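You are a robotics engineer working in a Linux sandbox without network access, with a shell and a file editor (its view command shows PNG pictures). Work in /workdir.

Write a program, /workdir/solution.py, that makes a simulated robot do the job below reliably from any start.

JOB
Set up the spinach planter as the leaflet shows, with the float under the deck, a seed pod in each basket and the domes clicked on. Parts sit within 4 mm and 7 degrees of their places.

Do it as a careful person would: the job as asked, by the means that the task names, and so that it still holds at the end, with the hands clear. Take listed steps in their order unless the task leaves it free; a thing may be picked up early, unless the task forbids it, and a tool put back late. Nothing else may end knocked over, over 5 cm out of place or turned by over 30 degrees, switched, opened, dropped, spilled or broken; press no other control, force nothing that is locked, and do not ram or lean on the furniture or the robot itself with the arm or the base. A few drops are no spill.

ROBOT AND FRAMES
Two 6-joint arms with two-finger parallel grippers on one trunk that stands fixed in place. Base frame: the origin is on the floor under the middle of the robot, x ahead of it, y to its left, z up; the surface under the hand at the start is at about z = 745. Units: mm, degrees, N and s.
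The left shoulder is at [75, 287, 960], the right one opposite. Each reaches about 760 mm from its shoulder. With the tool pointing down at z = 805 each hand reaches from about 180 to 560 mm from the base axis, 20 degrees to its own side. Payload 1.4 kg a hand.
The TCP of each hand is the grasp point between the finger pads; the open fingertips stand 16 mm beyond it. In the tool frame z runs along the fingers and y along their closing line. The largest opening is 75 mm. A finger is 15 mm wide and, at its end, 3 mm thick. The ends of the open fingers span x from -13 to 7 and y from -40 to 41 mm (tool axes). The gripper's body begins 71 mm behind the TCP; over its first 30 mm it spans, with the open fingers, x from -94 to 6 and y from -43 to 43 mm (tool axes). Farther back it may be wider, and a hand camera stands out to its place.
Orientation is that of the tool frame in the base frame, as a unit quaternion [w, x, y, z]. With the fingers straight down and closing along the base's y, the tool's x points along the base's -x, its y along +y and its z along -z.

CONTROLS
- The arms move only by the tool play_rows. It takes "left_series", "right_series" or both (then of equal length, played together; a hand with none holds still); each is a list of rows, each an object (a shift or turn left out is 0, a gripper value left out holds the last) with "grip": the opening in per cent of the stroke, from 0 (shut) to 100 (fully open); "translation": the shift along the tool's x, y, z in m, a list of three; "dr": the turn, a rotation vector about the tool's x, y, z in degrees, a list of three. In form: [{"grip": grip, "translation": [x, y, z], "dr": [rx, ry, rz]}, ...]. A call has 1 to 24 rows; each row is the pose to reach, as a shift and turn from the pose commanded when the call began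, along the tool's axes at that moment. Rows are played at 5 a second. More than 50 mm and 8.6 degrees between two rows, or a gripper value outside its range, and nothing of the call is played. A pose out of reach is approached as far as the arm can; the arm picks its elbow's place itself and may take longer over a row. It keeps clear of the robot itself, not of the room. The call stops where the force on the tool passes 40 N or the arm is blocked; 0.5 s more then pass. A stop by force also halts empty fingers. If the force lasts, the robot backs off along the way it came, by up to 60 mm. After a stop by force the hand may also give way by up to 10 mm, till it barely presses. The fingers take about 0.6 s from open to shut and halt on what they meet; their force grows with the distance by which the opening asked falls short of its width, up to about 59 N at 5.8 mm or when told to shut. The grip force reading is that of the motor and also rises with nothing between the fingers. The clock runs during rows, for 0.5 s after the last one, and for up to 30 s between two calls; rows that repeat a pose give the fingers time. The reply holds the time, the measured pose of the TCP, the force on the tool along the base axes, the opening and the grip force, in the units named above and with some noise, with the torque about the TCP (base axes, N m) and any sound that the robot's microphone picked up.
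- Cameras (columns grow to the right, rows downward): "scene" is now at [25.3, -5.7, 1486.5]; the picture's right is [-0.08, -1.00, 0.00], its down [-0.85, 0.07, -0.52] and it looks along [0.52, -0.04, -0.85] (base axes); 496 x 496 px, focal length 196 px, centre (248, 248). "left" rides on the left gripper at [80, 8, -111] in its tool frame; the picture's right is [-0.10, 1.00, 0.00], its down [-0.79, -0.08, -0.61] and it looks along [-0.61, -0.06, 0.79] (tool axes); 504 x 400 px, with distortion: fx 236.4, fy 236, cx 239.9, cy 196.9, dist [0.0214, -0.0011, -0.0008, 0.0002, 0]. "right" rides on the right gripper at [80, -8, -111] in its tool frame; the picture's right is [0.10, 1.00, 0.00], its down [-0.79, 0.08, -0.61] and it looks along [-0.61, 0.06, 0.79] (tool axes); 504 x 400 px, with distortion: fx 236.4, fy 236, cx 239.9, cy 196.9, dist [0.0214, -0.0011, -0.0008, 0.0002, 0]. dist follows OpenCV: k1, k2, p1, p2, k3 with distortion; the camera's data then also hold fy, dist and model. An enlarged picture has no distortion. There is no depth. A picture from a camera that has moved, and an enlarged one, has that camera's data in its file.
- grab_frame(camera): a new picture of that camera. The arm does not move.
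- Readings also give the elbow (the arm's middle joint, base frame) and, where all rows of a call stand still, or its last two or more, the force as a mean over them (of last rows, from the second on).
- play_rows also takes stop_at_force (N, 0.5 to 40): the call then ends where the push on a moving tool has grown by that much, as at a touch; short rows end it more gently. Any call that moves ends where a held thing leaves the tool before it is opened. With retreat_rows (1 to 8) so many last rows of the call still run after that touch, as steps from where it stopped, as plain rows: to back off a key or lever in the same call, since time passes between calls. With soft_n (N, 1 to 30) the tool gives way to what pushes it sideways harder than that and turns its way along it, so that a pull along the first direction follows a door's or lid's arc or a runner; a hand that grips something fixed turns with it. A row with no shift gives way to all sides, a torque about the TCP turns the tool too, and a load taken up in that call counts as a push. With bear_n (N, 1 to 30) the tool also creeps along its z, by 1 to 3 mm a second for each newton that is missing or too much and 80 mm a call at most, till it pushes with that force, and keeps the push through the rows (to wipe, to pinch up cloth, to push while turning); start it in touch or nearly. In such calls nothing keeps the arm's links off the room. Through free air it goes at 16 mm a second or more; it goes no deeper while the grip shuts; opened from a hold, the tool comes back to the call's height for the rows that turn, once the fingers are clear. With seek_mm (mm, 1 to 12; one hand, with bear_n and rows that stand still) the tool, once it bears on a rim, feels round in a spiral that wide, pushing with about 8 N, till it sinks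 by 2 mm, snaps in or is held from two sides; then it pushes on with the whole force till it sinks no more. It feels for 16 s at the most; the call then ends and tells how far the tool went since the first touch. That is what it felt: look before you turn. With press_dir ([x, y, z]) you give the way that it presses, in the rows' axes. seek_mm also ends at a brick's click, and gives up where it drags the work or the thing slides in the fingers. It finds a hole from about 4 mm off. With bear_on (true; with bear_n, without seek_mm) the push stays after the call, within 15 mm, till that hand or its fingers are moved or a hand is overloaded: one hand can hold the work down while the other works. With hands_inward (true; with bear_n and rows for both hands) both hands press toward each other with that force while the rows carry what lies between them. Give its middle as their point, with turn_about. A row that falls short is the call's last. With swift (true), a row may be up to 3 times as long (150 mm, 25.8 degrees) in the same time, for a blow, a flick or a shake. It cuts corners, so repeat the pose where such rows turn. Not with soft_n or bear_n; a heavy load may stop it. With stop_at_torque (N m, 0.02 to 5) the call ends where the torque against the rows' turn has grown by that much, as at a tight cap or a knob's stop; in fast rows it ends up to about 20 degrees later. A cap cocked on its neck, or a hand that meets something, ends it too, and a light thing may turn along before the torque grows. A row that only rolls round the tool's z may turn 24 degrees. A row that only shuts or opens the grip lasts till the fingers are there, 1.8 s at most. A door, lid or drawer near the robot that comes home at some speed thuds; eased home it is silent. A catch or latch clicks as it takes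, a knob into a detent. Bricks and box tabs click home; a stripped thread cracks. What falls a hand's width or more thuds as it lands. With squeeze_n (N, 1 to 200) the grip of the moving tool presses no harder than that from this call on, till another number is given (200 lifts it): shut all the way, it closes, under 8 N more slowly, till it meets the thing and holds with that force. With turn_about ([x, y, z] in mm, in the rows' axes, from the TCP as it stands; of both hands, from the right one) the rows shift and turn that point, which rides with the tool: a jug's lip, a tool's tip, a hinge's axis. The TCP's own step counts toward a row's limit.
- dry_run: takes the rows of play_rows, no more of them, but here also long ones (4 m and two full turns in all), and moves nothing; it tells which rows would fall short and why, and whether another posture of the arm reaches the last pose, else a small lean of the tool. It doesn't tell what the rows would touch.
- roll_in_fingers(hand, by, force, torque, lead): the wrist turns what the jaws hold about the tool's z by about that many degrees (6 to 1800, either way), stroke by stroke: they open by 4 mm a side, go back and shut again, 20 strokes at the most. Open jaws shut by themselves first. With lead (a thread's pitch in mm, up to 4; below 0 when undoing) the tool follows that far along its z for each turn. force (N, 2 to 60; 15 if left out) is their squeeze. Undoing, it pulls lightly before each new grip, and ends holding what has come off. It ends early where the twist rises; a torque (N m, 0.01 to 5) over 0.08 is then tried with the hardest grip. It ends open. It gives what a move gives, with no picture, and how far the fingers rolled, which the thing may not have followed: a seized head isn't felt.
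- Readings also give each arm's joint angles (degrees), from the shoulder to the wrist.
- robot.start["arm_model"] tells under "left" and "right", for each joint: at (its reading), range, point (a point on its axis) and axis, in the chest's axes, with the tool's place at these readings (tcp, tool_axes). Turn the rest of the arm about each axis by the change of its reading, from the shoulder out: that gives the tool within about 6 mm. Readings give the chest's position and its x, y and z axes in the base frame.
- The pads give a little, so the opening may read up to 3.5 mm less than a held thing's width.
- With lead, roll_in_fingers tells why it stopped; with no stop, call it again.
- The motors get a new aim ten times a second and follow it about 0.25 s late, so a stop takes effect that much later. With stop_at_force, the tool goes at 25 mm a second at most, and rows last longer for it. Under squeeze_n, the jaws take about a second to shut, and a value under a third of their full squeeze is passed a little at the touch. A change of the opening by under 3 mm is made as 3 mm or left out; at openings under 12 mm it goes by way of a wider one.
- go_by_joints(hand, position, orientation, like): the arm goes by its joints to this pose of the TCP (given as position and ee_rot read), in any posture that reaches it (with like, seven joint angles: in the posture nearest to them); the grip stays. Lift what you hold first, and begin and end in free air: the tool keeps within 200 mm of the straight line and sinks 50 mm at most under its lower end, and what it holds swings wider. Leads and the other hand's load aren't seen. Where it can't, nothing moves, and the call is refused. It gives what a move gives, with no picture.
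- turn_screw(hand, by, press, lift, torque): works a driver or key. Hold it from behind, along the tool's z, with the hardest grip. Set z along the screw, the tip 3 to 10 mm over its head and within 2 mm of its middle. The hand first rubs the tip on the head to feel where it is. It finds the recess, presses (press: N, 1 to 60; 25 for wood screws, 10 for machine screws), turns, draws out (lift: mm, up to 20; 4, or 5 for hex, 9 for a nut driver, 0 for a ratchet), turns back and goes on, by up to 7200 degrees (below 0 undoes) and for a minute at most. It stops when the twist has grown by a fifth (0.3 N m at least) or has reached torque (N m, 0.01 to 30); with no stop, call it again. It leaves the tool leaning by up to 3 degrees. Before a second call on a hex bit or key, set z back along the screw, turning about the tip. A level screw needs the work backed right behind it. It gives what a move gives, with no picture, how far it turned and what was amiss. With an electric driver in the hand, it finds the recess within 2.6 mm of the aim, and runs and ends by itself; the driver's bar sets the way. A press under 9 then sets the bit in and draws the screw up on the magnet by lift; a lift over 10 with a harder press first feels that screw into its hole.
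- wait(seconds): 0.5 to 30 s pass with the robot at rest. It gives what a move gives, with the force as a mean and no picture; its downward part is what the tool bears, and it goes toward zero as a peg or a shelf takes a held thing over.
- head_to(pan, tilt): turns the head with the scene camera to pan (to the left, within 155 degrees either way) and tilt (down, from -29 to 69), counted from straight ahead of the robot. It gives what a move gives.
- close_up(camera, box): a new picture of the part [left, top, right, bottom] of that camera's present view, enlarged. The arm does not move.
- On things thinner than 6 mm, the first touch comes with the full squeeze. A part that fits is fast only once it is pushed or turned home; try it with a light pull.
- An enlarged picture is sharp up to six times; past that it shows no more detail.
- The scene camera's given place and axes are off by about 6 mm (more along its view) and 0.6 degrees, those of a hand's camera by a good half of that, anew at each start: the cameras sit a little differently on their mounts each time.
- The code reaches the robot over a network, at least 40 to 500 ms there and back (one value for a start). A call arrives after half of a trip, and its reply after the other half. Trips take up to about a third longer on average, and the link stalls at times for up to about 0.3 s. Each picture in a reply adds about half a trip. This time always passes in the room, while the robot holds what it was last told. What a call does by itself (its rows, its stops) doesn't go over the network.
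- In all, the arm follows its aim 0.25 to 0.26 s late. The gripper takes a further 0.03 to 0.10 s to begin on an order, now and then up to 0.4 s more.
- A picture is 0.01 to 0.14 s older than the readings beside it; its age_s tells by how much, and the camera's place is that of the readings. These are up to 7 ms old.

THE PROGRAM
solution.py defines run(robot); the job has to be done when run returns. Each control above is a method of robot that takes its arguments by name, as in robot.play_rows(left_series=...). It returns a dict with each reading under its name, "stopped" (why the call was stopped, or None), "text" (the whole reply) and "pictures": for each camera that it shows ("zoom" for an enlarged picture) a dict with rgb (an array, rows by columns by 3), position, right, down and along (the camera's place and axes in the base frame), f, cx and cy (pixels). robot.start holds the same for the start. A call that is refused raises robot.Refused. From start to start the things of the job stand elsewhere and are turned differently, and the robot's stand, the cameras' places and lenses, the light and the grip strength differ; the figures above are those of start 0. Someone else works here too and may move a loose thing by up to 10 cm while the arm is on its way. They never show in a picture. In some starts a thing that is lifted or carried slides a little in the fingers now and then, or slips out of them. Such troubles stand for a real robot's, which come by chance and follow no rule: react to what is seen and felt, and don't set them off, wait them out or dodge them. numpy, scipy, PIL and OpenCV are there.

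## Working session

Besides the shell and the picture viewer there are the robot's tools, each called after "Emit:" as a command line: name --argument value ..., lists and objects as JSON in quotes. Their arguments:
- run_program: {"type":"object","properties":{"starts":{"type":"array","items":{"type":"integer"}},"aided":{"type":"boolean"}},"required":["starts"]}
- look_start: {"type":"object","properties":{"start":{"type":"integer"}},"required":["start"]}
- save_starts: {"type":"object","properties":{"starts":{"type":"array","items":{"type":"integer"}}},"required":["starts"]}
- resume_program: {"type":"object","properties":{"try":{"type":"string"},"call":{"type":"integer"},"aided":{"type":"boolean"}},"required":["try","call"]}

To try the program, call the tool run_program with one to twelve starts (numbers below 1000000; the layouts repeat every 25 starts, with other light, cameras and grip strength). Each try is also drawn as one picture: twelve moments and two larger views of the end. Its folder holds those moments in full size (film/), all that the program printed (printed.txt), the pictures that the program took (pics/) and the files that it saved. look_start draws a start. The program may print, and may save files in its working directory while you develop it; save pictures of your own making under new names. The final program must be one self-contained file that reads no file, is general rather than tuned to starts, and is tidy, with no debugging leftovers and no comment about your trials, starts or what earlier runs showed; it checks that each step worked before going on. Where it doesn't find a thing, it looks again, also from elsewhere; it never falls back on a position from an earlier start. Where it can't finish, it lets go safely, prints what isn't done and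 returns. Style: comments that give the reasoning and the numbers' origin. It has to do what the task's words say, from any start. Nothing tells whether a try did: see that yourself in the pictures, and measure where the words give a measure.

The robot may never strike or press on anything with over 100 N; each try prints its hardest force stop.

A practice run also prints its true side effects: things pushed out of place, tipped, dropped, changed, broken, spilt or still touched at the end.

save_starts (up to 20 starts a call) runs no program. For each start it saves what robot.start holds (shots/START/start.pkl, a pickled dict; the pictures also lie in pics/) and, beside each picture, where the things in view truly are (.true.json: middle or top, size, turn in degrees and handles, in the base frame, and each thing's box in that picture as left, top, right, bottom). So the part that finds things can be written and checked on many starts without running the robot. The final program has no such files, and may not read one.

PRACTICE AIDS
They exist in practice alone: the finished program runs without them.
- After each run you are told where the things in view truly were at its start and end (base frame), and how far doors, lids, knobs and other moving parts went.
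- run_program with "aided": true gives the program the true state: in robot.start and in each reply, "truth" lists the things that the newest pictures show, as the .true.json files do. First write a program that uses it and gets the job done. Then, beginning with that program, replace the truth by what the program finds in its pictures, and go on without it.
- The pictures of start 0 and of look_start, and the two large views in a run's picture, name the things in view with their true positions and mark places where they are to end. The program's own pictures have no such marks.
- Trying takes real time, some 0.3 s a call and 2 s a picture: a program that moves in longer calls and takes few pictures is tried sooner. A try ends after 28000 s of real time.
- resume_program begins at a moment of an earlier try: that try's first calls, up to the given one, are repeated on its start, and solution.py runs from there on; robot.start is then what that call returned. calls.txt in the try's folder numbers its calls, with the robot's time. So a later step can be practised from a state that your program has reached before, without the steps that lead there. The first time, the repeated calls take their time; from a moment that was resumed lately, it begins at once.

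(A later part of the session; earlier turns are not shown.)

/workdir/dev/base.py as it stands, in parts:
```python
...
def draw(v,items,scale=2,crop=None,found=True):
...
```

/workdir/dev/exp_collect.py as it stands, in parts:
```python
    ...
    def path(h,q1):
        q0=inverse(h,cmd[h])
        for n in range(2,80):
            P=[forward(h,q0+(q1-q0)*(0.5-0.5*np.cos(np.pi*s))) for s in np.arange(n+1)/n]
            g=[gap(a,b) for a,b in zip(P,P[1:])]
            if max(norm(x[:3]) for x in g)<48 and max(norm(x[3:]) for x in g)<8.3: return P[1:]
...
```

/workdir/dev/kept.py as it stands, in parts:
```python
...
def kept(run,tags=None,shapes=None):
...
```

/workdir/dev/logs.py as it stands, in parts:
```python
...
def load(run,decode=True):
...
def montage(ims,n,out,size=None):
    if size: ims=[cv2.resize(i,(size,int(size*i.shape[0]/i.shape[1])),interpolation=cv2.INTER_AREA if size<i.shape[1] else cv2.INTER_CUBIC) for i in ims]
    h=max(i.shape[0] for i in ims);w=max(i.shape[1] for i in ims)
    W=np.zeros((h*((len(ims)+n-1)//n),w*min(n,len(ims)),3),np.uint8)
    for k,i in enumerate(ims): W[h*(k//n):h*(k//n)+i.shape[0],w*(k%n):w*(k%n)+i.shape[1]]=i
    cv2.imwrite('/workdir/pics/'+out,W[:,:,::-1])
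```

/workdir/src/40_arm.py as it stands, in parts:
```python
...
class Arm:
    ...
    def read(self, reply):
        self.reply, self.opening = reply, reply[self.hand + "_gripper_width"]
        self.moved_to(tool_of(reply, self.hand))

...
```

```bash
cd /workdir && cat dev/logs.py dev/kept.py && python3 - <<'E'
import sys; sys.path.insert(0,'dev')
from logs import *
L=load('013_start3')
last={}
for i,(n,k,r) in enumerate(L):
    if 146<=i<=194 or 228<=i<=245:
        for t in r.get('truth',[]):
            if ('dome' in t['name'] and abs(t['centre'][1]-10)<40) or ('post' in t['name'] and t['centre'][1]>0) or 'tank' in t['name'] or 'deck' in t['name']:
                s=str({a:b for a,b in t.items() if a in('centre','tilt','turn','size')})
                if last.get(t['name'])!=s: print(i,n,t['name'],s)
                last[t['name']]=s
print(L[185][2]['text'])
print(L[155][2]['text'])
print(L[108][1], L[108][2]['clock']-L[107][2]['clock'])
E
```

```text
import pickle,cv2,glob,numpy as np
def find(run):
    f=glob.glob(f'/workdir/runs/{run}*/**/log.pkl',recursive=True); assert len(f)>=1,run; return sorted(f)[0]
def load(run,decode=True):
    out=[]
    with open(find(run),'rb') as f:
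        while True:
            try: e=pickle.load(f)
            except Exception: break
            if decode:
                for p in e[2].get('pictures',{}).values(): p['rgb']=cv2.imdecode(p['rgb'],1)
            out.append(e)
    return out
def montage(ims,n,out,size=None):
    if size: ims=[cv2.resize(i,(size,int(size*i.shape[0]/i.shape[1])),interpolation=cv2.INTER_AREA if size<i.shape[1] else cv2.INTER_CUBIC) for i in ims]
    h=max(i.shape[0] for i in ims);w=max(i.shape[1] for i in ims)
    W=np.zeros((h*((len(ims)+n-1)//n),w*min(n,len(ims)),3),np.uint8)
    for k,i in enumerate(ims): W[h*(k//n):h*(k//n)+i.shape[0],w*(k%n):w*(k%n)+i.shape[1]]=i
    cv2.imwrite('/workdir/pics/'+out,W[:,:,::-1])
exec(open('/workdir/dev/base.py').read())
SHAPES={s.name:s for s in (TANK,DECK,BAR,HOLDER,BASKET,POD,DOME,FLOAT,POST)}
NAMES={'net basket':'basket','spinach seed pod':'pod','grow dome':'dome','water float':'float','lamp post':'post','planter deck':'deck','grow light bar':'light bar'}
def kept(run,tags=None,shapes=None):
    L=load(run,False); K=[]
    with open(find(run).replace('log.pkl','keep.pkl'),'rb') as f:
        while True:
            try: k=pickle.load(f)
            except Exception: break
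            if (tags and k['tag'] not in tags) or (shapes and k['shape'] not in shapes): continue
            n=k['n']
            while not L[n][2].get('pictures'): n-=1
            p=dict(list(L[n][2]['pictures'].values())[0]); p['rgb']=cv2.imdecode(p['rgb'],1)
            v=k['v']=View(p); v.pose=k['pose']; v.blockers=[Solid(*b) for b in k['blockers']]; k['shape']=SHAPES[k['shape']]; k['truth']=L[n][2].get('truth'); k['run']=run
            if k['tool'] is not None: v.fingers=[s.at(k['tool']) for s in hand_solids(k['opening'])]
            K.append(k)
    return K
def true_centre(k,T=None):
    sh=k['shape']; T=k['T'] if T is None else T
    c=apply(T,(0,0,{TANK:35,DECK:8,BAR:19}.get(sh) or sh.height/2)); ts=[t for t in k['truth'] or [] if NAMES.get(t['name'])==sh.name]
    if not ts: return c*np.nan,np.nan
    t=min(ts,key=lambda t:norm(apply(k['M'],t['centre'])-c)); return c-apply(k['M'],t['centre']),t['tilt']
def tile(k,T=None,size=300,mm=110,mark=True):
    v=k['v']; T=k['T'] if T is None else T; c=apply(T,k['shape'].middle); s=size/(mm*v.scale(c))
    im=draw(v,[(k['shape'],T)] if mark else [],s); at=(v.project(c)+.5)*s
    im=cv2.getRectSubPix(im,(size,size),tuple(float(round(x)) for x in np.clip(at,0,v.size*s))); cv2.putText(im,'%s %d'%(k['tag'],k['n']),(2,12),0,0.45,(255,255,0)); return im
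146 close_up planter deck {'centre': [417.0, 69.0, 827.0], 'size': [282.0, 57.0, 16.0], 'tilt': 0}
147 play_rows grow dome {'centre': [475.0, 11.0, 892.0], 'size': [45.0, 45.0, 34.0], 'tilt': 1}
149 play_rows grow dome {'centre': [415.0, 10.0, 879.0], 'size': [45.0, 45.0, 34.0], 'tilt': 4}
150 play_rows grow dome {'centre': [415.0, 11.0, 866.0], 'size': [45.0, 45.0, 34.0], 'tilt': 3}
152 play_rows grow dome {'centre': [415.0, 11.0, 865.0], 'size': [45.0, 45.0, 34.0], 'tilt': 3}
153 play_rows grow dome {'centre': [415.0, 11.0, 865.0], 'size': [45.0, 45.0, 34.0], 'tilt': 4}
154 play_rows grow dome {'centre': [415.0, 12.0, 865.0], 'size': [45.0, 45.0, 34.0], 'tilt': 6}
155 play_rows grow dome {'centre': [415.0, 11.0, 864.0], 'size': [45.0, 45.0, 34.0], 'tilt': 8}
156 play_rows planter deck {'centre': [416.0, 70.0, 827.0], 'size': [282.0, 57.0, 16.0], 'tilt': 0}
156 play_rows grow dome {'centre': [414.0, 14.0, 864.0], 'size': [45.0, 45.0, 34.0], 'tilt': 6}
157 play_rows grow dome {'centre': [415.0, 8.0, 862.0], 'size': [45.0, 45.0, 34.0], 'tilt': 0}
172 play_rows grow dome {'centre': [475.0, 10.0, 891.0], 'size': [45.0, 45.0, 34.0], 'tilt': 2}
173 grab_frame grow dome {'centre': [415.0, 8.0, 862.0], 'size': [45.0, 45.0, 34.0], 'tilt': 0}
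173 grab_frame grow dome {'centre': [475.0, 10.0, 891.0], 'size': [45.0, 45.0, 34.0], 'tilt': 2}
174 play_rows planter deck {'centre': [414.0, 71.0, 832.0], 'size': [282.0, 57.0, 16.0], 'tilt': 11}
174 play_rows grow dome {'centre': [396.0, 8.0, 870.0], 'size': [45.0, 45.0, 34.0], 'tilt': 28}
174 play_rows grow dome {'centre': [438.0, 18.0, 890.0], 'size': [45.0, 45.0, 34.0], 'tilt': 7}
175 play_rows grow dome {'centre': [396.0, 8.0, 870.0], 'size': [45.0, 45.0, 34.0], 'tilt': 28}
175 play_rows grow dome {'centre': [438.0, 18.0, 890.0], 'size': [45.0, 45.0, 34.0], 'tilt': 8}
176 play_rows planter deck {'centre': [414.0, 71.0, 833.0], 'size': [282.0, 57.0, 16.0], 'tilt': 12}
176 play_rows grow dome {'centre': [395.0, 7.0, 870.0], 'size': [45.0, 45.0, 34.0], 'tilt': 28}
176 play_rows grow dome {'centre': [437.0, 18.0, 890.0], 'size': [45.0, 45.0, 34.0], 'tilt': 8}
177 play_rows grow dome {'centre': [395.0, 7.0, 870.0], 'size': [45.0, 45.0, 34.0], 'tilt': 29}
177 play_rows grow dome {'centre': [437.0, 18.0, 891.0], 'size': [45.0, 45.0, 34.0], 'tilt': 7}
178 play_rows grow dome {'centre': [395.0, 8.0, 870.0], 'size': [45.0, 45.0, 34.0], 'tilt': 28}
178 play_rows grow dome {'centre': [437.0, 18.0, 890.0], 'size': [45.0, 45.0, 34.0], 'tilt': 7}
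179 play_rows grow dome {'centre': [395.0, 7.0, 870.0], 'size': [45.0, 45.0, 34.0], 'tilt': 29}
179 play_rows grow dome {'centre': [437.0, 18.0, 890.0], 'size': [45.0, 45.0, 34.0], 'tilt': 7}
180 play_rows grow dome {'centre': [395.0, 7.0, 870.0], 'size': [45.0, 45.0, 34.0], 'tilt': 29}
180 play_rows grow dome {'centre': [437.0, 18.0, 890.0], 'size': [45.0, 45.0, 34.0], 'tilt': 7}
181 play_rows planter deck {'centre': [415.0, 70.0, 827.0], 'size': [282.0, 57.0, 16.0], 'tilt': 0}
181 play_rows grow dome {'centre': [406.0, 9.0, 866.0], 'size': [45.0, 45.0, 34.0], 'tilt': 13}
181 play_rows grow dome {'centre': [448.0, 26.0, 882.0], 'size': [45.0, 45.0, 34.0], 'tilt': 10}
182 play_rows planter deck {'centre': [412.0, 70.0, 829.0], 'size': [282.0, 57.0, 16.0], 'tilt': 3}
182 play_rows grow dome {'centre': [408.0, 8.0, 864.0], 'size': [45.0, 45.0, 34.0], 'tilt': 3}
182 play_rows grow dome {'centre': [452.0, 24.0, 876.0], 'size': [45.0, 45.0, 34.0], 'tilt': 11}
183 play_rows planter deck {'centre': [415.0, 70.0, 827.0], 'size': [282.0, 57.0, 16.0], 'tilt': 0}
183 play_rows grow dome {'centre': [413.0, 8.0, 862.0], 'size': [45.0, 45.0, 34.0], 'tilt': 2}
183 play_rows grow dome {'centre': [458.0, 24.0, 872.0], 'size': [45.0, 45.0, 34.0], 'tilt': 12}
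184 play_rows grow dome {'centre': [414.0, 8.0, 862.0], 'size': [45.0, 45.0, 34.0], 'tilt': 3}
184 play_rows grow dome {'centre': [458.0, 23.0, 871.0], 'size': [45.0, 45.0, 34.0], 'tilt': 12}
185 play_rows grow dome {'centre': [413.0, 8.0, 861.0], 'size': [45.0, 45.0, 34.0], 'tilt': 0}
185 play_rows grow dome {'centre': [462.0, 21.0, 861.0], 'size': [45.0, 45.0, 34.0], 'tilt': 12}
186 play_rows grow dome {'centre': [413.0, 8.0, 861.0], 'size': [45.0, 45.0, 34.0], 'tilt': 0}
186 play_rows grow dome {'centre': [466.0, 23.0, 859.0], 'size': [45.0, 45.0, 34.0], 'tilt': 13}
187 play_rows grow dome {'centre': [413.0, 8.0, 862.0], 'size': [45.0, 45.0, 34.0], 'tilt': 2}
187 play_rows grow dome {'centre': [556.0, 17.0, 779.0], 'size': [45.0, 45.0, 34.0], 'tilt': 91}
188 play_rows grow dome {'centre': [406.0, 3.0, 866.0], 'size': [45.0, 45.0, 34.0], 'tilt': 17}
188 play_rows grow dome {'centre': [556.0, 17.0, 779.0], 'size': [45.0, 45.0, 34.0], 'tilt': 91}
189 go_by_joints grow dome {'centre': [406.0, 3.0, 866.0], 'size': [45.0, 45.0, 34.0], 'tilt': 17}
189 go_by_joints grow dome {'centre': [556.0, 17.0, 779.0], 'size': [45.0, 45.0, 34.0], 'tilt': 91}
190 play_rows grow dome {'centre': [414.0, 8.0, 861.0], 'size': [45.0, 45.0, 34.0], 'tilt': 0}
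190 play_rows grow dome {'centre': [556.0, 17.0, 779.0], 'size': [45.0, 45.0, 34.0], 'tilt': 91}
191 close_up grow dome {'centre': [414.0, 8.0, 861.0], 'size': [45.0, 45.0, 34.0], 'tilt': 0}
191 close_up grow dome {'centre': [556.0, 17.0, 779.0], 'size': [45.0, 45.0, 34.0], 'tilt': 91}
192 close_up grow dome {'centre': [414.0, 8.0, 861.0], 'size': [45.0, 45.0, 34.0], 'tilt': 0}
192 close_up grow dome {'centre': [556.0, 17.0, 779.0], 'size': [45.0, 45.0, 34.0], 'tilt': 91}
193 close_up grow dome {'centre': [414.0, 8.0, 861.0], 'size': [45.0, 45.0, 34.0], 'tilt': 0}
193 close_up grow dome {'centre': [556.0, 17.0, 779.0], 'size': [45.0, 45.0, 34.0], 'tilt': 91}
194 play_rows grow dome {'centre': [414.0, 8.0, 861.0], 'size': [45.0, 45.0, 34.0], 'tilt': 0}
194 play_rows grow dome {'centre': [556.0, 17.0, 779.0], 'size': [45.0, 45.0, 34.0], 'tilt': 91}
228 play_rows lamp post {'centre': [415.0, 237.0, 926.0], 'size': [14.0, 14.0, 200.0], 'tilt': 3}
228 play_rows grow dome {'centre': [414.0, 8.0, 861.0], 'size': [45.0, 45.0, 34.0], 'tilt': 0}
228 play_rows grow dome {'centre': [556.0, 17.0, 779.0], 'size': [45.0, 45.0, 34.0], 'tilt': 91}
229 grab_frame grow dome {'centre': [414.0, 8.0, 861.0], 'size': [45.0, 45.0, 34.0], 'tilt': 0}
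229 grab_frame grow dome {'centre': [556.0, 17.0, 779.0], 'size': [45.0, 45.0, 34.0], 'tilt': 91}
230 close_up grow dome {'centre': [414.0, 8.0, 861.0], 'size': [45.0, 45.0, 34.0], 'tilt': 0}
230 close_up grow dome {'centre': [556.0, 17.0, 779.0], 'size': [45.0, 45.0, 34.0], 'tilt': 91}
231 play_rows lamp post {'centre': [417.0, 237.0, 884.0], 'size': [14.0, 14.0, 200.0], 'tilt': 2}
231 play_rows grow dome {'centre': [414.0, 8.0, 861.0], 'size': [45.0, 45.0, 34.0], 'tilt': 0}
231 play_rows grow dome {'centre': [556.0, 17.0, 779.0], 'size': [45.0, 45.0, 34.0], 'tilt': 91}
232 play_rows lamp post {'centre': [417.0, 237.0, 881.0], 'size': [14.0, 14.0, 200.0], 'tilt': 2}
232 play_rows grow dome {'centre': [414.0, 8.0, 861.0], 'size': [45.0, 45.0, 34.0], 'tilt': 0}
232 play_rows grow dome {'centre': [556.0, 17.0, 779.0], 'size': [45.0, 45.0, 34.0], 'tilt': 91}
233 play_rows lamp post {'centre': [417.0, 237.0, 880.0], 'size': [14.0, 14.0, 200.0], 'tilt': 2}
233 play_rows grow dome {'centre': [414.0, 8.0, 861.0], 'size': [45.0, 45.0, 34.0], 'tilt': 0}
233 play_rows grow dome {'centre': [556.0, 17.0, 779.0], 'size': [45.0, 45.0, 34.0], 'tilt': 91}
234 play_rows lamp post {'centre': [417.0, 236.0, 877.0], 'size': [14.0, 14.0, 200.0], 'tilt': 2}
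234 play_rows grow dome {'centre': [414.0, 8.0, 861.0], 'size': [45.0, 45.0, 34.0], 'tilt': 0}
234 play_rows grow dome {'centre': [556.0, 17.0, 779.0], 'size': [45.0, 45.0, 34.0], 'tilt': 91}
235 play_rows grow dome {'centre': [414.0, 8.0, 861.0], 'size': [45.0, 45.0, 34.0], 'tilt': 0}
235 play_rows grow dome {'centre': [556.0, 17.0, 779.0], 'size': [45.0, 45.0, 34.0], 'tilt': 91}
236 play_rows lamp post {'centre': [415.0, 234.0, 877.0], 'size': [14.0, 14.0, 200.0], 'tilt': 0}
236 play_rows grow dome {'centre': [414.0, 8.0, 861.0], 'size': [45.0, 45.0, 34.0], 'tilt': 0}
236 play_rows grow dome {'centre': [556.0, 17.0, 779.0], 'size': [45.0, 45.0, 34.0], 'tilt': 91}
237 play_rows grow dome {'centre': [414.0, 8.0, 861.0], 'size': [45.0, 45.0, 34.0], 'tilt': 0}
237 play_rows grow dome {'centre': [556.0, 17.0, 779.0], 'size': [45.0, 45.0, 34.0], 'tilt': 91}
238 go_by_joints grow dome {'centre': [414.0, 8.0, 861.0], 'size': [45.0, 45.0, 34.0], 'tilt': 0}
238 go_by_joints grow dome {'centre': [556.0, 17.0, 779.0], 'size': [45.0, 45.0, 34.0], 'tilt': 91}
239 play_rows grow dome {'centre': [414.0, 8.0, 861.0], 'size': [45.0, 45.0, 34.0], 'tilt': 0}
239 play_rows grow dome {'centre': [556.0, 17.0, 779.0], 'size': [45.0, 45.0, 34.0], 'tilt': 91}
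240 play_rows grow dome {'centre': [414.0, 8.0, 861.0], 'size': [45.0, 45.0, 34.0], 'tilt': 0}
240 play_rows grow dome {'centre': [556.0, 17.0, 779.0], 'size': [45.0, 45.0, 34.0], 'tilt': 91}
241 close_up grow dome {'centre': [414.0, 8.0, 861.0], 'size': [45.0, 45.0, 34.0], 'tilt': 0}
241 close_up grow dome {'centre': [556.0, 17.0, 779.0], 'size': [45.0, 45.0, 34.0], 'tilt': 91}
242 close_up grow dome {'centre': [414.0, 8.0, 861.0], 'size': [45.0, 45.0, 34.0], 'tilt': 0}
242 close_up grow dome {'centre': [556.0, 17.0, 779.0], 'size': [45.0, 45.0, 34.0], 'tilt': 91}
243 close_up grow dome {'centre': [414.0, 8.0, 861.0], 'size': [45.0, 45.0, 34.0], 'tilt': 0}
243 close_up grow dome {'centre': [556.0, 17.0, 779.0], 'size': [45.0, 45.0, 34.0], 'tilt': 91}
244 play_rows grow dome {'centre': [414.0, 8.0, 861.0], 'size': [45.0, 45.0, 34.0], 'tilt': 0}
244 play_rows grow dome {'centre': [556.0, 17.0, 779.0], 'size': [45.0, 45.0, 34.0], 'tilt': 91}
245 play_rows grow dome {'centre': [414.0, 8.0, 861.0], 'size': [45.0, 45.0, 34.0], 'tilt': 0}
245 play_rows grow dome {'centre': [556.0, 17.0, 779.0], 'size': [45.0, 45.0, 34.0], 'tilt': 91}
clock: 356.3
left_position: [76.6, 514.0, 1042.8]
left_ee_rot: [0.078, -0.672, 0.732, 0.075]
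left_force: [0.8, 0.5, -0.9]
left_wrist_torque: [0.01, 0.03, -0.01]
left_gripper_width: 52.2
left_gripper_force: 0.1
left_joint angles: [-85.3, -12.3, 0.0, 100.2, 79.7, 90.3, -0.2]
left_elbow: [57.1, 264.1, 1217.9]
right_position: [454.2, 23.6, 865.7]
right_ee_rot: [0.006, 0.63, 0.769, 0.106]
right_force: [6.3, 0.0, 15.7]
right_wrist_torque: [-0.14, 0.39, 0.0]
right_gripper_width: 41.0
right_gripper_force: 32.3
right_joint angles: [33.9, 42.2, 0.0, 75.5, 50.5, 87.1, 112.9]
right_elbow: [224.2, -190.0, 1156.1]
right joints allow a turn about the tool's z of: [0.0, -230.0]
chest position: [0.1, -0.2, 959.9]
chest axes: [[1.0, 0.0, 0.0], [0.0, 1.0, 0.0], [0.0, 0.0, 1.0]]
head pan, tilt: [0.1, 58.0]
heard: snap
stops so far: 1
clock: 307.7
left_position: [76.4, 513.9, 1042.9]
left_ee_rot: [0.078, -0.673, 0.732, 0.075]
left_force: [0.5, 0.2, -0.1]
left_wrist_torque: [0.03, -0.04, 0.0]
left_gripper_width: 52.2
left_gripper_force: 0.1
left_joint angles: [-85.4, -12.4, 0.0, 100.2, 79.7, 90.3, -0.2]
left_elbow: [57.1, 264.1, 1217.9]
right_position: [411.0, 9.7, 860.3]
right_ee_rot: [-0.055, 0.615, 0.785, 0.039]
right_force: [-1.1, 0.7, 26.8]
right_wrist_torque: [-0.14, 0.06, 0.06]
right_gripper_width: 41.2
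right_gripper_force: 33.9
right_joint angles: [33.8, 41.6, 0.0, 76.9, 59.1, 82.6, 110.1]
right_elbow: [221.9, -191.1, 1157.2]
right joints allow a turn about the tool's z of: [0.0, -230.0]
chest position: [-0.2, -0.2, 959.9]
chest axes: [[1.0, 0.0, 0.0004], [0.0, 1.0, 0.0], [-0.0004, 0.0, 1.0]]
head pan, tilt: [0.1, 58.0]
{'left_series': [{'translation': [-0.0014023911411179314, -0.002913081782298832, -0.007877536367035759], 'dr': [0.8230144748734002, 0.2698776467872329, -0.16970878543095558], 'grip': 0.0}, {'translation': [-0.0014023911411179314, -0.002913081782298832, -0.007877536367035759], 'dr': [0.8230144748734002, 0.2698776467872329, -0.16970878543095558], 'grip': 0.0}], 'squeeze_n': 20} 1.0999999999999943
```

View /workdir/runs/013_start3/film.png

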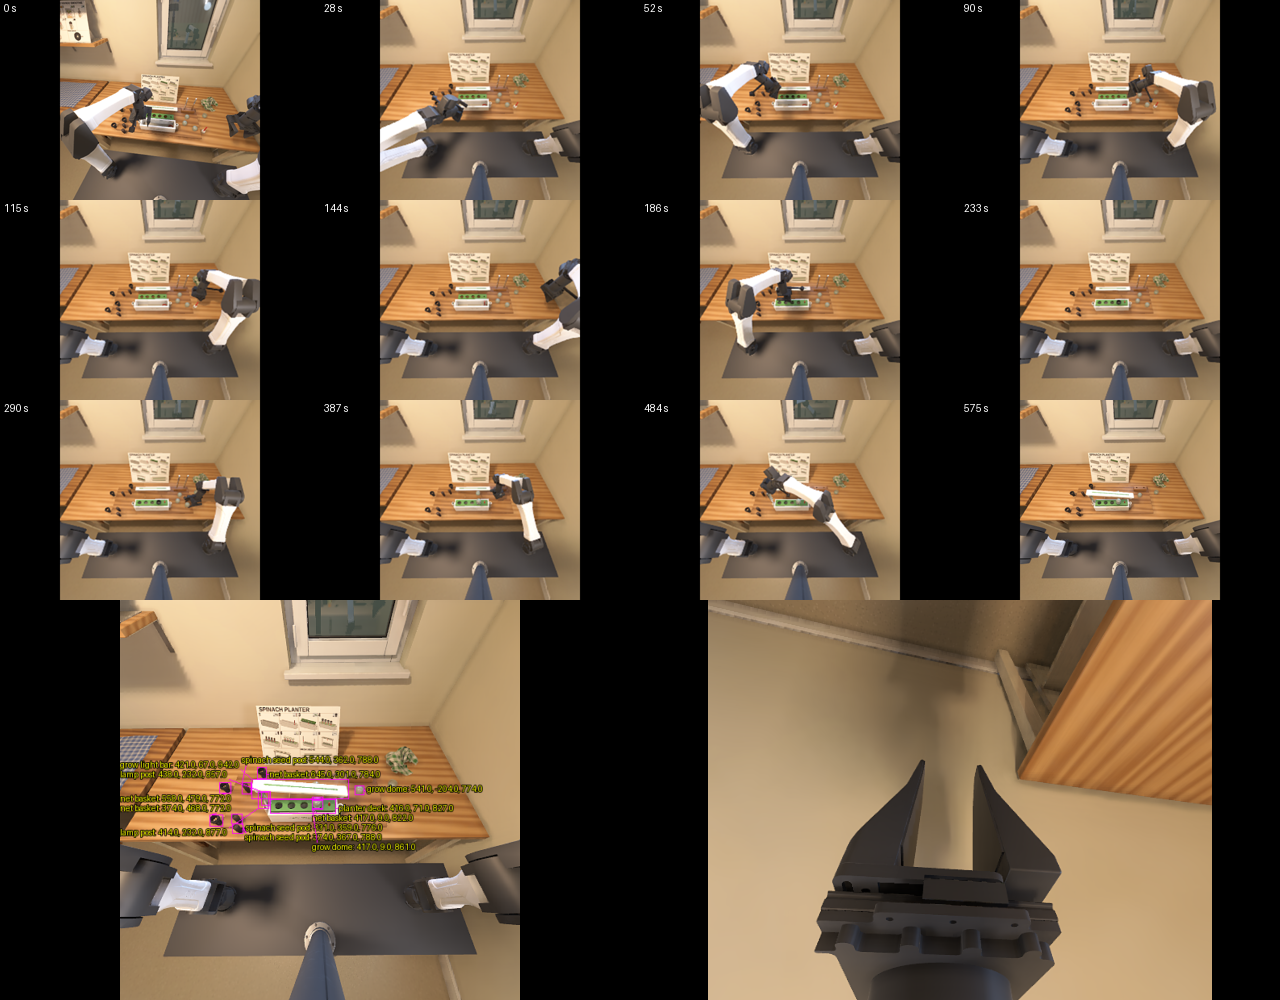

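```bash
cd /workdir && cut -c1-200 runs/013_start0/out.txt | grep -v -e calib -e settle -e survey | sed -n '14,30p'; echo; cut -c1-200 runs/013_start9/out.txt | grep -v -e calib -e survey | sed -n '4,75p'
```

```text
[53] held 1.0 21 0.2 [ 0.1 -0.1 -0.1  0.2 -0.2  0. ] float@[ 425. -148.  888.] tilt 0 ERR [ 0.5 -0.5  0.8] true tilt 0
[53] tank 0.85 104 0.3 [ 0.8 -0.5  0.1 -0.  -0.  -0.2]
[53] place q [18. 37. 69. 75. -3. 49.] drop 7.0 open 24
[60] at 16 [ 0.7 -0.3  0.2 -0.1 -0.6  0.3]
[61] in [-0.   0.3 -0.7  0.   0.  -0. ] [-0.2, 1.1, 0.0]
[64] tank 0.86 178 0.5 [ 0.1 -0.6 -0.3 -0.   0.1 -0. ]
[64] placed 0.87 72 [-0.9  0.2 -0.4  0.2  0.5 -0. ] TRUE (array([   0., -115.,   51.]), 0, None, [])
[64] ===== 1 deck
[64] plan right 5.3 [466.2 -37.  775.3] tilt 0 q [ 35.  62.  53.  62.  -7. -53.] 71 hold [ 0.  0. 16.] 5
[66] again deck 0.99 163 [-0.4 -1.8  0.  -0.2 -0.  -0.1] deck@[466. -39. 775.] tilt 0 ERR [-0.2 -1.9  0.3] true tilt 0
[66] plan right 4.5 [465.8 -38.8 775.3] tilt 0 q [ 35.  62.  54.  62.  -6. -53.] 71 hold [ 0.  0. 16.] 5
[68] close 0.99 164 1.2 [-0.5  1.   0.3 -0.3 -0.3  0.1] deck@[465. -38. 776.] tilt 1 ERR [-0.8 -0.8  0.7] true tilt 0
[70] grip [-0.4  0.9  1.2  0.2  0.2  0.2] width 56.5 59.1 moved [ 0.4  0.   0.   0.1 -0.2 -0.1]
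[71] HEARD  stopped in row 5 (right hand): the held thing left the tool; the commanded pose is now the measured one
[71] PRINT the right arm was stopped: stopped in row 5 (right hand): the held thing left the tool; the commanded pose is now the measured one
[79] PRINT no way to bring a deck to its place
[82] PRINT no way to bring a deck to its place

[27] [ -0.2   0.4   0.4   0.8  -1.3   1.1  12.3 -18.9  -1.7   0.3  -1.3  -0.1   0.9  -2.8  -3.1   0.3  -0.1   0.1   0.    0.    0.4   0.2]
[44] [ -0.4   0.1   0.4   4.6  -2.8  -1.8  27.2 -18.8  -4.1  -0.3  -0.9  -0.2   0.6   1.1  -0.3   0.1  -0.2  -0.    0.    0.    0.3   0.4]
[44] ===== 0 float
[44] plan right 13.2 [ 474.4 -538.4  759.9] tilt 98 q [-32.  53.  76.  46.   4.  61.] 50 hold [ 0.  0. 13.] 100
[46] again 0.74 [-1.9 -0.3  2.9] float@[ 472. -563.  759.] tilt 100 ERR [-0.1 -0.8  2.6] true tilt 99
[46] plan right 12.7 [ 472.5 -538.7  762.7] tilt 100 q [-33.  53.  75.  47.   3.  59.] 50 hold [ 0.  0. 13.] 100
[48] close 0.67 74 1.6 [ 0.1  0.8  0.1 -1.2  0.1 -0.5] float@[ 472. -563.  760.] tilt 98 ERR [-0.5 -0.2  3.7] true tilt 99
[50] settle [ 1.7 -1.7 -0.2 -0.3 -0.   0.1] [ 0.   0.   0.  -0.5  0.  -0.2] [ 0.  -0.1  0.5 -1.1  0.  -0.3]
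[51] settle [ 0.3 -0.5  1.5  0.1  0.5 -0.3] [ 0.   0.  -0.4  0.5  0.   0. ] [ 0.   0.1 -0.3  0.6 -0.1 -0.2]
[52] settle [ 1.3 -1.5  1.4 -0.2  0.2 -0.5] [ 0.   0.  -0.3  0.   0.2  0.2] [ 0.1 -0.1 -0.5  0.3  0.6  0.6]
[53] grip [-0.2 -0.5  0.5 -0.4 -0.1 -0.1] width 29.2 24.6 moved [ 0.3 -0.2  0.2  0.  -0.   0.1]
[54] lift [ 0.1 -0.7 -1.4  1.  -0.3 -0.1] [0.0, 0.3, -2.1]
[55] held 0.71 53 10.9 [ 1.6  0.7 -2.  -0.  -1.3 -0. ] float@[ 470. -559.  777.] tilt 98 ERR [-0.6  1.7  7.4] true tilt 99
[58] held 0.91 68 2.0 [-1.1  0.3  1.8  0.1 -0.5  0.4] float@[533. -71. 962.] tilt 31 ERR [-1.8 -1.3 -0.5] true tilt 31
[58] meet [531.9 -48.2 987.6] [ 16.6  20.2 123.1 -37.6 -39.7 -31.9] [-21.7  45.   58.4  39.   65.7  62.4] hold [-0. -0. 76.] 40
[63] taken 7.8 [-0.2 -1.4  2.2 -0.  -0.4  0.2]
[69] held 0.95 55 0.7 [ 0.3 -0.2 -2.8  0.1  1.1 -0.1] float@[ 421. -210.  910.] tilt 1 ERR [-0.2 -0.8  2.1] true tilt 1
[69] tank 0.95 40 1.2 [ 0.7  0.6  1.  -0.1 -0.  -0.2]
[69] place q [-51.  56.  36.  49.  17.  17.] drop 7.0 open 25
[71] settle [ 2.7  0.8 -0.4  0.2 -0.3  0.1] [ 0.   0.   0.   0.  -0.5  0.5] [-0.1  0.  -0.1  0.1 -0.7  0.6]
[71] at 16 [ 0.2  0.7  0.1  0.3 -0.5 -0.1]
[72] in [ 0.2  0.2  2.1 -0.2 -0.3  0.1] [-0.2, -0.1, 0.4]
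[75] tank 0.88 98 2.0 [ 1.1 -0.3  1.3 -0.1 -0.   0.1]
[75] placed 0.74 86 [-0.  -0.8 -0.1 -0.9 -0.3 -0. ] TRUE (array([   0., -114.,   51.]), 0, None, [])
[75] ===== 1 deck
[75] plan right 5.6 [525.4 -95.5 775.4] tilt 0 q [ 30.  63.  52.  59.  -2. -58.] 71 hold [ 0.  0. 16.] 5
[80] again deck 1.0 164 [ 1.5  1.4  1.5 -0.1 -0.  -0.2] deck@[527. -94. 777.] tilt 0 ERR [2.8 1.4 1.9] true tilt 0
[80] plan right 3.8 [526.9 -94.  776.9] tilt 0 q [ 30.  63.  50.  60.  -2. -58.] 71 hold [ 0.  0. 16.] 5
[82] close 1.0 163 0.9 [-0.9  0.6  0.  -0.1 -0.6  0.1] deck@[526. -93. 777.] tilt 1 ERR [1.8 2.1 1.9] true tilt 0
[84] grip [-1.5  0.7  0.2 -0.1  0.2 -0.1] width 56.6 59.4 moved [ 0.2 -0.2  0.8 -0.1 -0.1  0. ]
[85] lift [-0.4 -0.6 -1.3  1.  -0.1 -0. ] [-0.8, 1.0, -2.7]
[86] held 0.95 110 2.5 [ 0.4  0.9 -0.4  0.3 -0.2  0. ] deck@[526. -96. 792.] tilt 0 ERR [2.3 0.9 3.1] true tilt 0
[89] held 0.76 88 0.2 [ 0.  -0.   0.3  0.2  0.1  0. ] deck@[345. -94. 878.] tilt 1 ERR [-0.8  0.4  0. ] true tilt 1
[89] tank 0.79 49 10.2 [ 0.5  1.7 -2.   0.1  0.3  0.4]
[89] place q [ 44.  21.  98.  53.  -2. -45.] drop 6.0 open 74
[91] settle [-1.7 -1.2 -1.3 -0.4  0.1 -0.2] [0.  0.  0.  0.4 0.  0.2] [ 0.  -0.   0.2  0.3  0.1  0.7]
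[92] settle [ 0.4  0.4 -0.7 -0.  -0.3  0.4] [ 0.   0.   0.   0.   0.  -0.4] [ 0.   0.1 -0.1  0.2  0.  -0.4]
[93] settle [ 0.7  1.  -0.5  0.1 -0.4  0. ] [ 0.   0.   0.  -0.2  0.   0. ] [-0.  -0.   0.1 -0.1 -0.1 -0.1]
[94] settle [ 0.5  0.7 -0.4 -0.  -0.4 -0.1] [ 0.   0.   0.  -0.2  0.   0. ] [-0.   0.1 -0.2 -0.3  0.2 -0. ]
[95] settle [-1.8 -0.2 -0.4 -0.1 -0.  -0.1] [ 0.   0.   0.   0.3 -0.3  0. ] [-0.1 -0.2  0.4  0.  -0.2 -0. ]
[96] settle [-0.   0.8  0.  -0.1 -0.4 -0.1] [ 0.   0.   0.   0.  -0.2  0. ] [ 0.  -0.   0.1  0.1  0.   0.1]
[96] at 40.0 [-0.5 -1.2 -0.2  0.   0.4 -0.1]
[98] settle [  0.8   7.4 -10.7   2.1   0.7   0.1] [ 0.   1.4  0.  -1.7 -1.6  0. ] [ 0.1 -0.   0.  -0.   0.   0.1]
[99] settle [  1.1   7.1 -10.5   2.1   0.7   0.1] [ 0.   1.4  0.  -1.7 -1.5  0. ] [ 0.  0. -0. -0. -0. -0.]
[100] settle [  1.    7.1 -10.4   2.1   0.7   0.1] [ 0.   1.3  0.  -1.7 -1.5  0. ] [ 0.  0.  0. -0.  0.  0.]
[101] settle [  1.    7.1 -10.3   2.1   0.7   0.1] [ 0.   1.3  0.  -1.7 -1.5  0. ] [ 0.   0.1 -0.1  0.  -0.1 -0. ]
[102] settle [ 1.   6.6 -9.9  2.   0.6  0.1] [ 0.   1.3  0.  -1.6 -1.4  0. ] [ 0.  -0.  -0.1  0.1 -0.  -0. ]
[103] settle [  0.9   6.5 -10.4   2.    0.6   0. ] [ 0.   1.3  0.  -1.6 -1.4  0. ] [ 0.  0. -0.  0.  0.  0.]
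[103] at 11.0 [-0.9 -6.5 10.4 -2.  -0.6 -0.1]
[104] in [-0.5 -7.4 15.2 -1.8 -0.7 -0.1] [0.7, 2.5, 9.4]
[107] tank 0.79 111 0.9 [-1.1  1.1 -0.3  0.  -0.  -0.2]
[107] placed 0.49 82 [ 3.2  2.7  3.3 -4.1  0.3  1.8] TRUE (array([ 2., -6., 90.]), 8, None, [])
[107] ===== 2 basket
[107] plan right 5.2 [376.  157.7 793. ] tilt 0 q [ 59.  66.  40.  50.  -4. -14.] 64 hold [-1.   0.  45.8] 20
[109] again 0.71 [-0.4  1.2 -0.9] basket@[376. 159. 784.] tilt 0 ERR [ 0.6  2.3 -0.4] true tilt 0
[109] plan right 5.1 [375.6 158.9 792.1] tilt 0 q [59. 65. 42. 47.  2.  1.] 64 hold [-1.   0.  45.8] 20
[112] close 0.63 72 1.7 [ 0.   0.3  1.6 -1.   0.2 -0. ] basket@[376. 160. 785.] tilt 1 ERR [0.7 3.1 1.2] true tilt 0
[114] grip [-0.3  0.1  1.4  0.   0.1 -0.3] width 43.5 0.3 moved [ 0.6 -0.2 -0.8  0.  -0.2 -0. ]
[115] lift [ 0.1 -0.4 -1.   0.7 -0.5 -0.3] [-0.8, -2.0, -0.2]
[116] held 0.74 61 4.5 [-1.   1.  -1.9 -0.2 -0.5  0.1] basket@[375. 160. 805.] tilt 1 ERR [0.3 3.6 2. ] true tilt 0
[118] held 0.8 51 6.8 [ 2.1 -0.2  0.4  0.5  5.  -0.2] basket@[ 430. -155.  895.] tilt 5 ERR [ 1.  -0.6  0.1] true tilt 1
[118] tank 0.3 72 3.1 [ 0.6 -0.3  0.9 -0.  -0.1 -0. ]
[118] place q [28. 20. 94. 51. 19. 57.] drop 9.0 open 60
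[119] at 43.5 [-0.5 -0.2 -1.1 -0.1 -0.  -0.2]
[120] in [13.5  2.2 18.4  0.2 -3.2  0.3] [-0.8, -1.3, 9.8]
[123] tank 0.47 111 1.2 [ 0.5 -1.4  0.3  0.  -0.1  0.1]
[123] placed 0.41 36 [-0.5 -2.9  1.8  1.1 -1.5 -0. ] TRUE (array([  0., -59.,  84.]), 77, None, [])
[123] ===== 6 pod
[123] plan left 6.3 [407.8 307.1 780. ] tilt 0 q [ 12.  18. 129.  15.  26.  52.] 46 hold [ 0.  0. 54.] 30
[126] again 0.82 [-1.1 -3.5  2. ] pod@[407. 304. 778.] tilt 2 ERR [-0.3 -1.8  2. ] true tilt 0
[126] plan left 5.4 [406.7 303.6 782. ] tilt 2 q [ 11.  17. 128.  16.  24.  51.] 46 hold [ 0.  0. 54.] 30
[128] close 0.9 81 1.7 [-0.3  1.5  0.6 -0.   0.1  0. ] pod@[406. 305. 779.] tilt 2 ERR [-0.6 -0.3  2.6] true tilt 0
```

View /workdir/runs/013_start9/film.png

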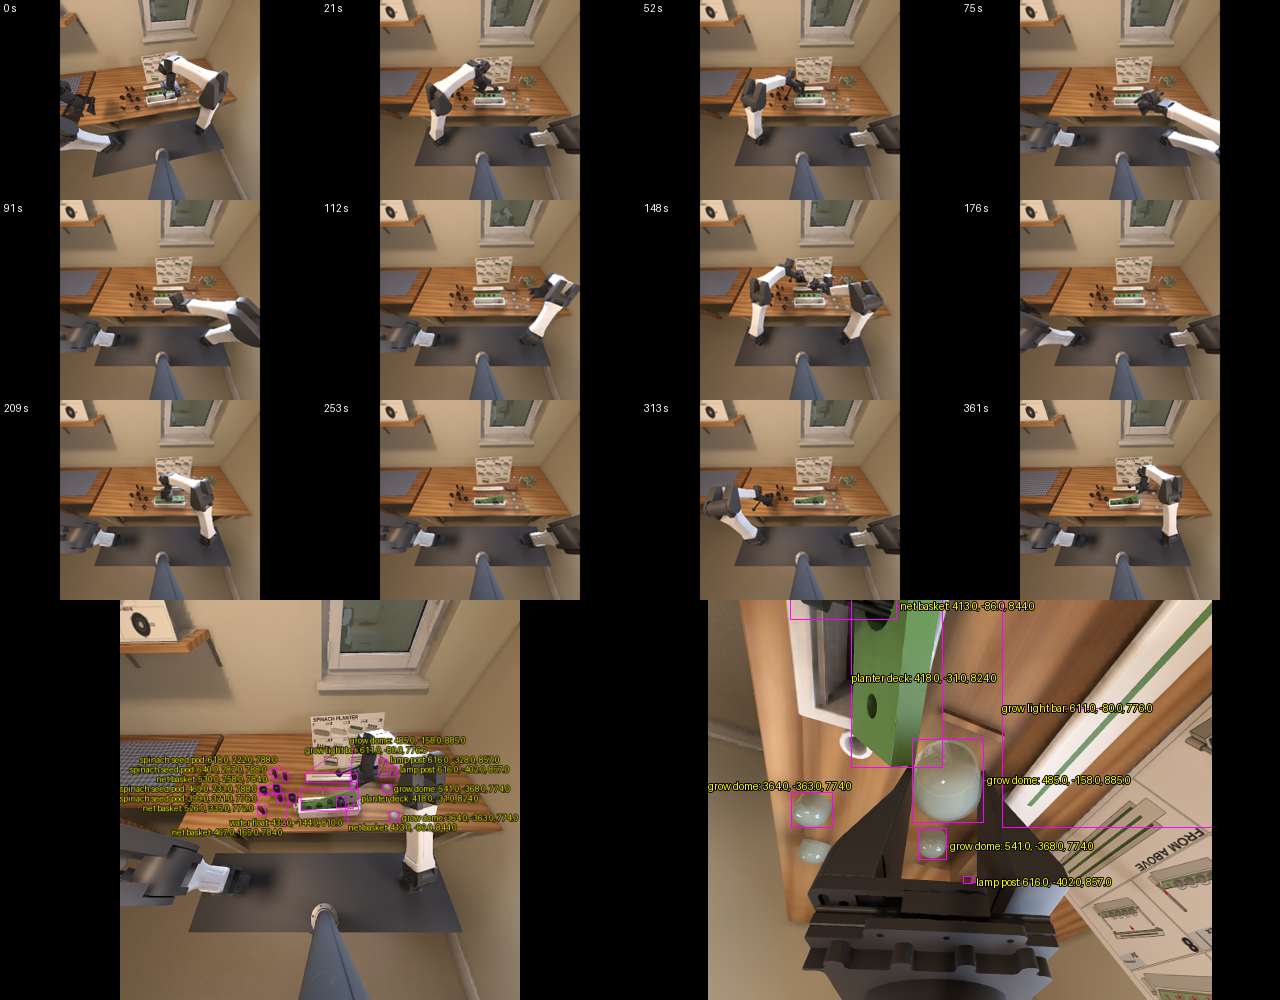

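```bash
cd /workdir && cat > dev/trace.py <<'E'
"""trace.py RUN FROM TO name... : changes of the true poses"""
import sys; sys.path.insert(0,'/workdir/dev')
from logs import *
L=load(sys.argv[1],False); a,b=int(sys.argv[2]),int(sys.argv[3]); seen={}
for i,(n,k,r) in enumerate(L):
    out=[]
    for t in r.get('truth',[]):
        if any(w in t['name'] for w in sys.argv[4:]):
            key=(t['name'],tuple(t['centre']),t.get('tilt'))
            if key not in seen: out.append('%s %s t%s y%s'%(t['name'].split()[-1],[int(v) for v in t['centre']],t.get('tilt'),t.get('turn_deg',t.get('yaw'))))
            seen[key]=1
    if a<=i<=b and (out or r.get('stopped')): print(i,n,'%.1f'%r.get('clock',0),'; '.join(out),r.get('stopped') or '')
E
python3 dev/trace.py 013_start9 84 189 deck tank float; python3 dev/trace.py 013_start0 66 82 deck; python3 - <<'E'
import sys; sys.path.insert(0,'/workdir/dev')
from logs import *
L=load('013_start0',False)
print(L[71][2]['truth'][0].keys(), L[71][2]['truth'][:2])
for i in (70,71,72,73): print(i,L[i][0],[l for l in L[i][2]['text'].split('\n') if l.startswith(('right_pos','right_grip','right_force','heard','stop','clock'))])
print([r['translation'] for r in L[71][1]['right_series']])
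E
```

```text
85 play_rows 192.4 deck [516, -81, 789] t0 y-90.0 
87 play_rows 198.5 deck [277, -117, 1113] t21 y-89.0 
88 play_rows 201.2 deck [338, -79, 878] t1 y-89.0 
90 play_rows 204.7 deck [421, -78, 866] t1 y-89.0 
91 play_rows 205.5 deck [419, -79, 865] t1 y-90.0 
94 play_rows 207.8 float [416, -195, 808] t0 y-85.0; deck [421, -78, 864] t1 y-89.0 
95 play_rows 208.6 float [415, -195, 808] t1 y-85.0; deck [420, -80, 864] t1 y-89.0 
96 play_rows 209.4 float [415, -195, 809] t2 y-85.0; deck [419, -80, 864] t1 y-89.0 
97 play_rows 210.9 float [414, -199, 809] t6 y-86.0; deck [418, -87, 847] t8 y-89.0 
99 play_rows 212.5 float [414, -199, 809] t5 y-87.0 
101 play_rows 214.0 float [415, -199, 809] t5 y-87.0; deck [418, -86, 847] t8 y-89.0 
119 play_rows 241.4 float [417, -196, 809] t2 y-88.0; deck [420, -81, 847] t8 y-88.0 
120 play_rows 243.6 float [431, -196, 809] t22 y-89.0; deck [430, -79, 843] t23 y-85.0 
121 play_rows 244.6 float [432, -196, 809] t25 y-91.0; deck [430, -82, 832] t39 y-83.0 
122 play_rows 246.7 float [432, -196, 810] t25 y-91.0; deck [425, -84, 821] t53 y-85.0 
188 play_rows 361.1 float [432, -144, 810] t25 y-86.0; deck [418, -31, 824] t54 y-81.0 
70 play_rows 148.2 deck [467, -30, 775] t0 y-90.0 
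71 play_rows 150.6 deck [465, -32, 775] t0 y-89.0 stopped in row 5 (right hand): the held thing left the tool; the commanded pose is now the measured one
dict_keys(['name', 'centre', 'size', 'yaw', 'tilt', 'foot_top_z']) [{'name': 'water float', 'centre': [366.0, -145.0, 808.0], 'size': [30.0, 30.0, 94.0], 'yaw': 68.0, 'tilt': 0, 'foot_top_z': [761.0, 855.0]}, {'name': 'planter deck', 'centre': [465.0, -32.0, 775.0], 'size': [282.0, 57.0, 16.0], 'yaw': -89.0, 'tilt': 0, 'foot_top_z': [767.0, 783.0]}]
70 play_rows ['clock: 148.2', 'right_position: [463.9, -34.7, 792.8]', 'right_force: [2.8, 2.1, 0.3]', 'right_gripper_width: 56.5', 'right_gripper_force: 59.1']
71 play_rows ['clock: 150.6', 'right_position: [463.0, -35.9, 810.8]', 'right_force: [-0.2, -0.1, -0.6]', 'right_gripper_width: 0.0', 'right_gripper_force: 44.6', 'stopped in row 5 (right hand): the held thing left the tool; the commanded pose is now the measured one']
72 play_rows ['clock: 152.2', 'right_position: [463.2, -36.1, 810.8]', 'right_force: [-0.3, 0.4, -0.1]', 'right_gripper_width: 20.0', 'right_gripper_force: 0.1']
73 play_rows ['clock: 154.1', 'right_position: [463.4, -42.2, 846.7]', 'right_force: [1.7, -0.2, -1.0]', 'right_gripper_width: 20.0', 'right_gripper_force: 0.0']
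[[-0.004270236087775004, -0.002740092816792469, -0.016733568193555586], [-0.0032125870652114515, -0.003332839233288155, -0.023377389920248334], [-0.0035045894657071983, -0.002990439228890523, -0.02710924858474641], [-0.0036988027890814267, -0.0027616399741696683, -0.029596796489471104], [-0.0036988027890814267, -0.0027616399741696683, -0.029596796489471104]]
```

```bash
cd /workdir && cat dev/base.py && cat > /tmp/a.py <<'E'
exec(open('/workdir/dev/kept.py').read())
K=kept('013_start3',None,['post','light bar'])
ims=[]
for k in K:
    if k['n'] in (212,214,218,221,229,230,289,291,298,300,308,309):
        im=draw(k['v'],[(k['shape'],k['T'])],1.0); cv2.putText(im,'%s %d'%(k['tag'],k['n']),(2,12),0,0.45,(255,255,0)); ims.append(im[:440])
montage(ims,4,'m.png')
E
python3 /tmp/a.py
```

```text
import sys,glob; sys.path.insert(0,'/workdir/dev')
from logs import *
for _f in sorted(glob.glob('/workdir/src/*.py')): exec(compile(open(_f).read(),_f,'exec'))
np.set_printoptions(precision=2,suppress=True,linewidth=200)
def rectify(v,origin,a,b,na,nb,s,grid=10):
    # picture of the plane origin + i*a + j*b ; s px per mm; centred
    J,I=np.mgrid[0:int(nb*s),0:int(na*s)]
    P=origin+((I/s-na/2)[...,None])*a+((J/s-nb/2)[...,None])*b
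    uv=v.project(P).astype(np.float32)
    im=cv2.remap(v.rgb,uv[...,0],uv[...,1],cv2.INTER_CUBIC)
    for k in range(-int(na/2/grid),int(na/2/grid)+1):
        x=int(round((k*grid+na/2)*s)); cv2.line(im,(x,0),(x,8),(0,255,255),1)
        if k%2==0: cv2.putText(im,str(k*grid),(x-10,20),0,0.35,(0,255,255))
    for k in range(-int(nb/2/grid),int(nb/2/grid)+1):
        y=int(round((k*grid+nb/2)*s)); cv2.line(im,(0,y),(8,y),(0,255,255),1); cv2.putText(im,str(k*grid),(10,y+4),0,0.35,(0,255,255))
    return im
def draw(v,items,scale=2,crop=None,found=True):
    im=cv2.resize(v.rgb,None,fx=scale,fy=scale,interpolation=cv2.INTER_CUBIC)
    allp=[]
    for shape,T in items:
        t=Trace(v,shape,T)
        if len(t.points)==0: continue
        off,f=t.search(2)
        for p,o,k in zip(t.pixels,off,f):
            c=(0,255,255) if k and abs(o)<1 else (255,0,255)
            cv2.circle(im,tuple(np.round(((p+0.5)*scale-0.5)*8).astype(int).tolist()),8,c,-1,cv2.LINE_AA,3)
        allp.append(t.pixels)
    if crop and allp:
        c=(np.vstack(allp).min(0)+np.vstack(allp).max(0))/2*scale
        im=cv2.getRectSubPix(im,(crop,crop),(float(round(c[0])),float(round(c[1]))))
    return im
```

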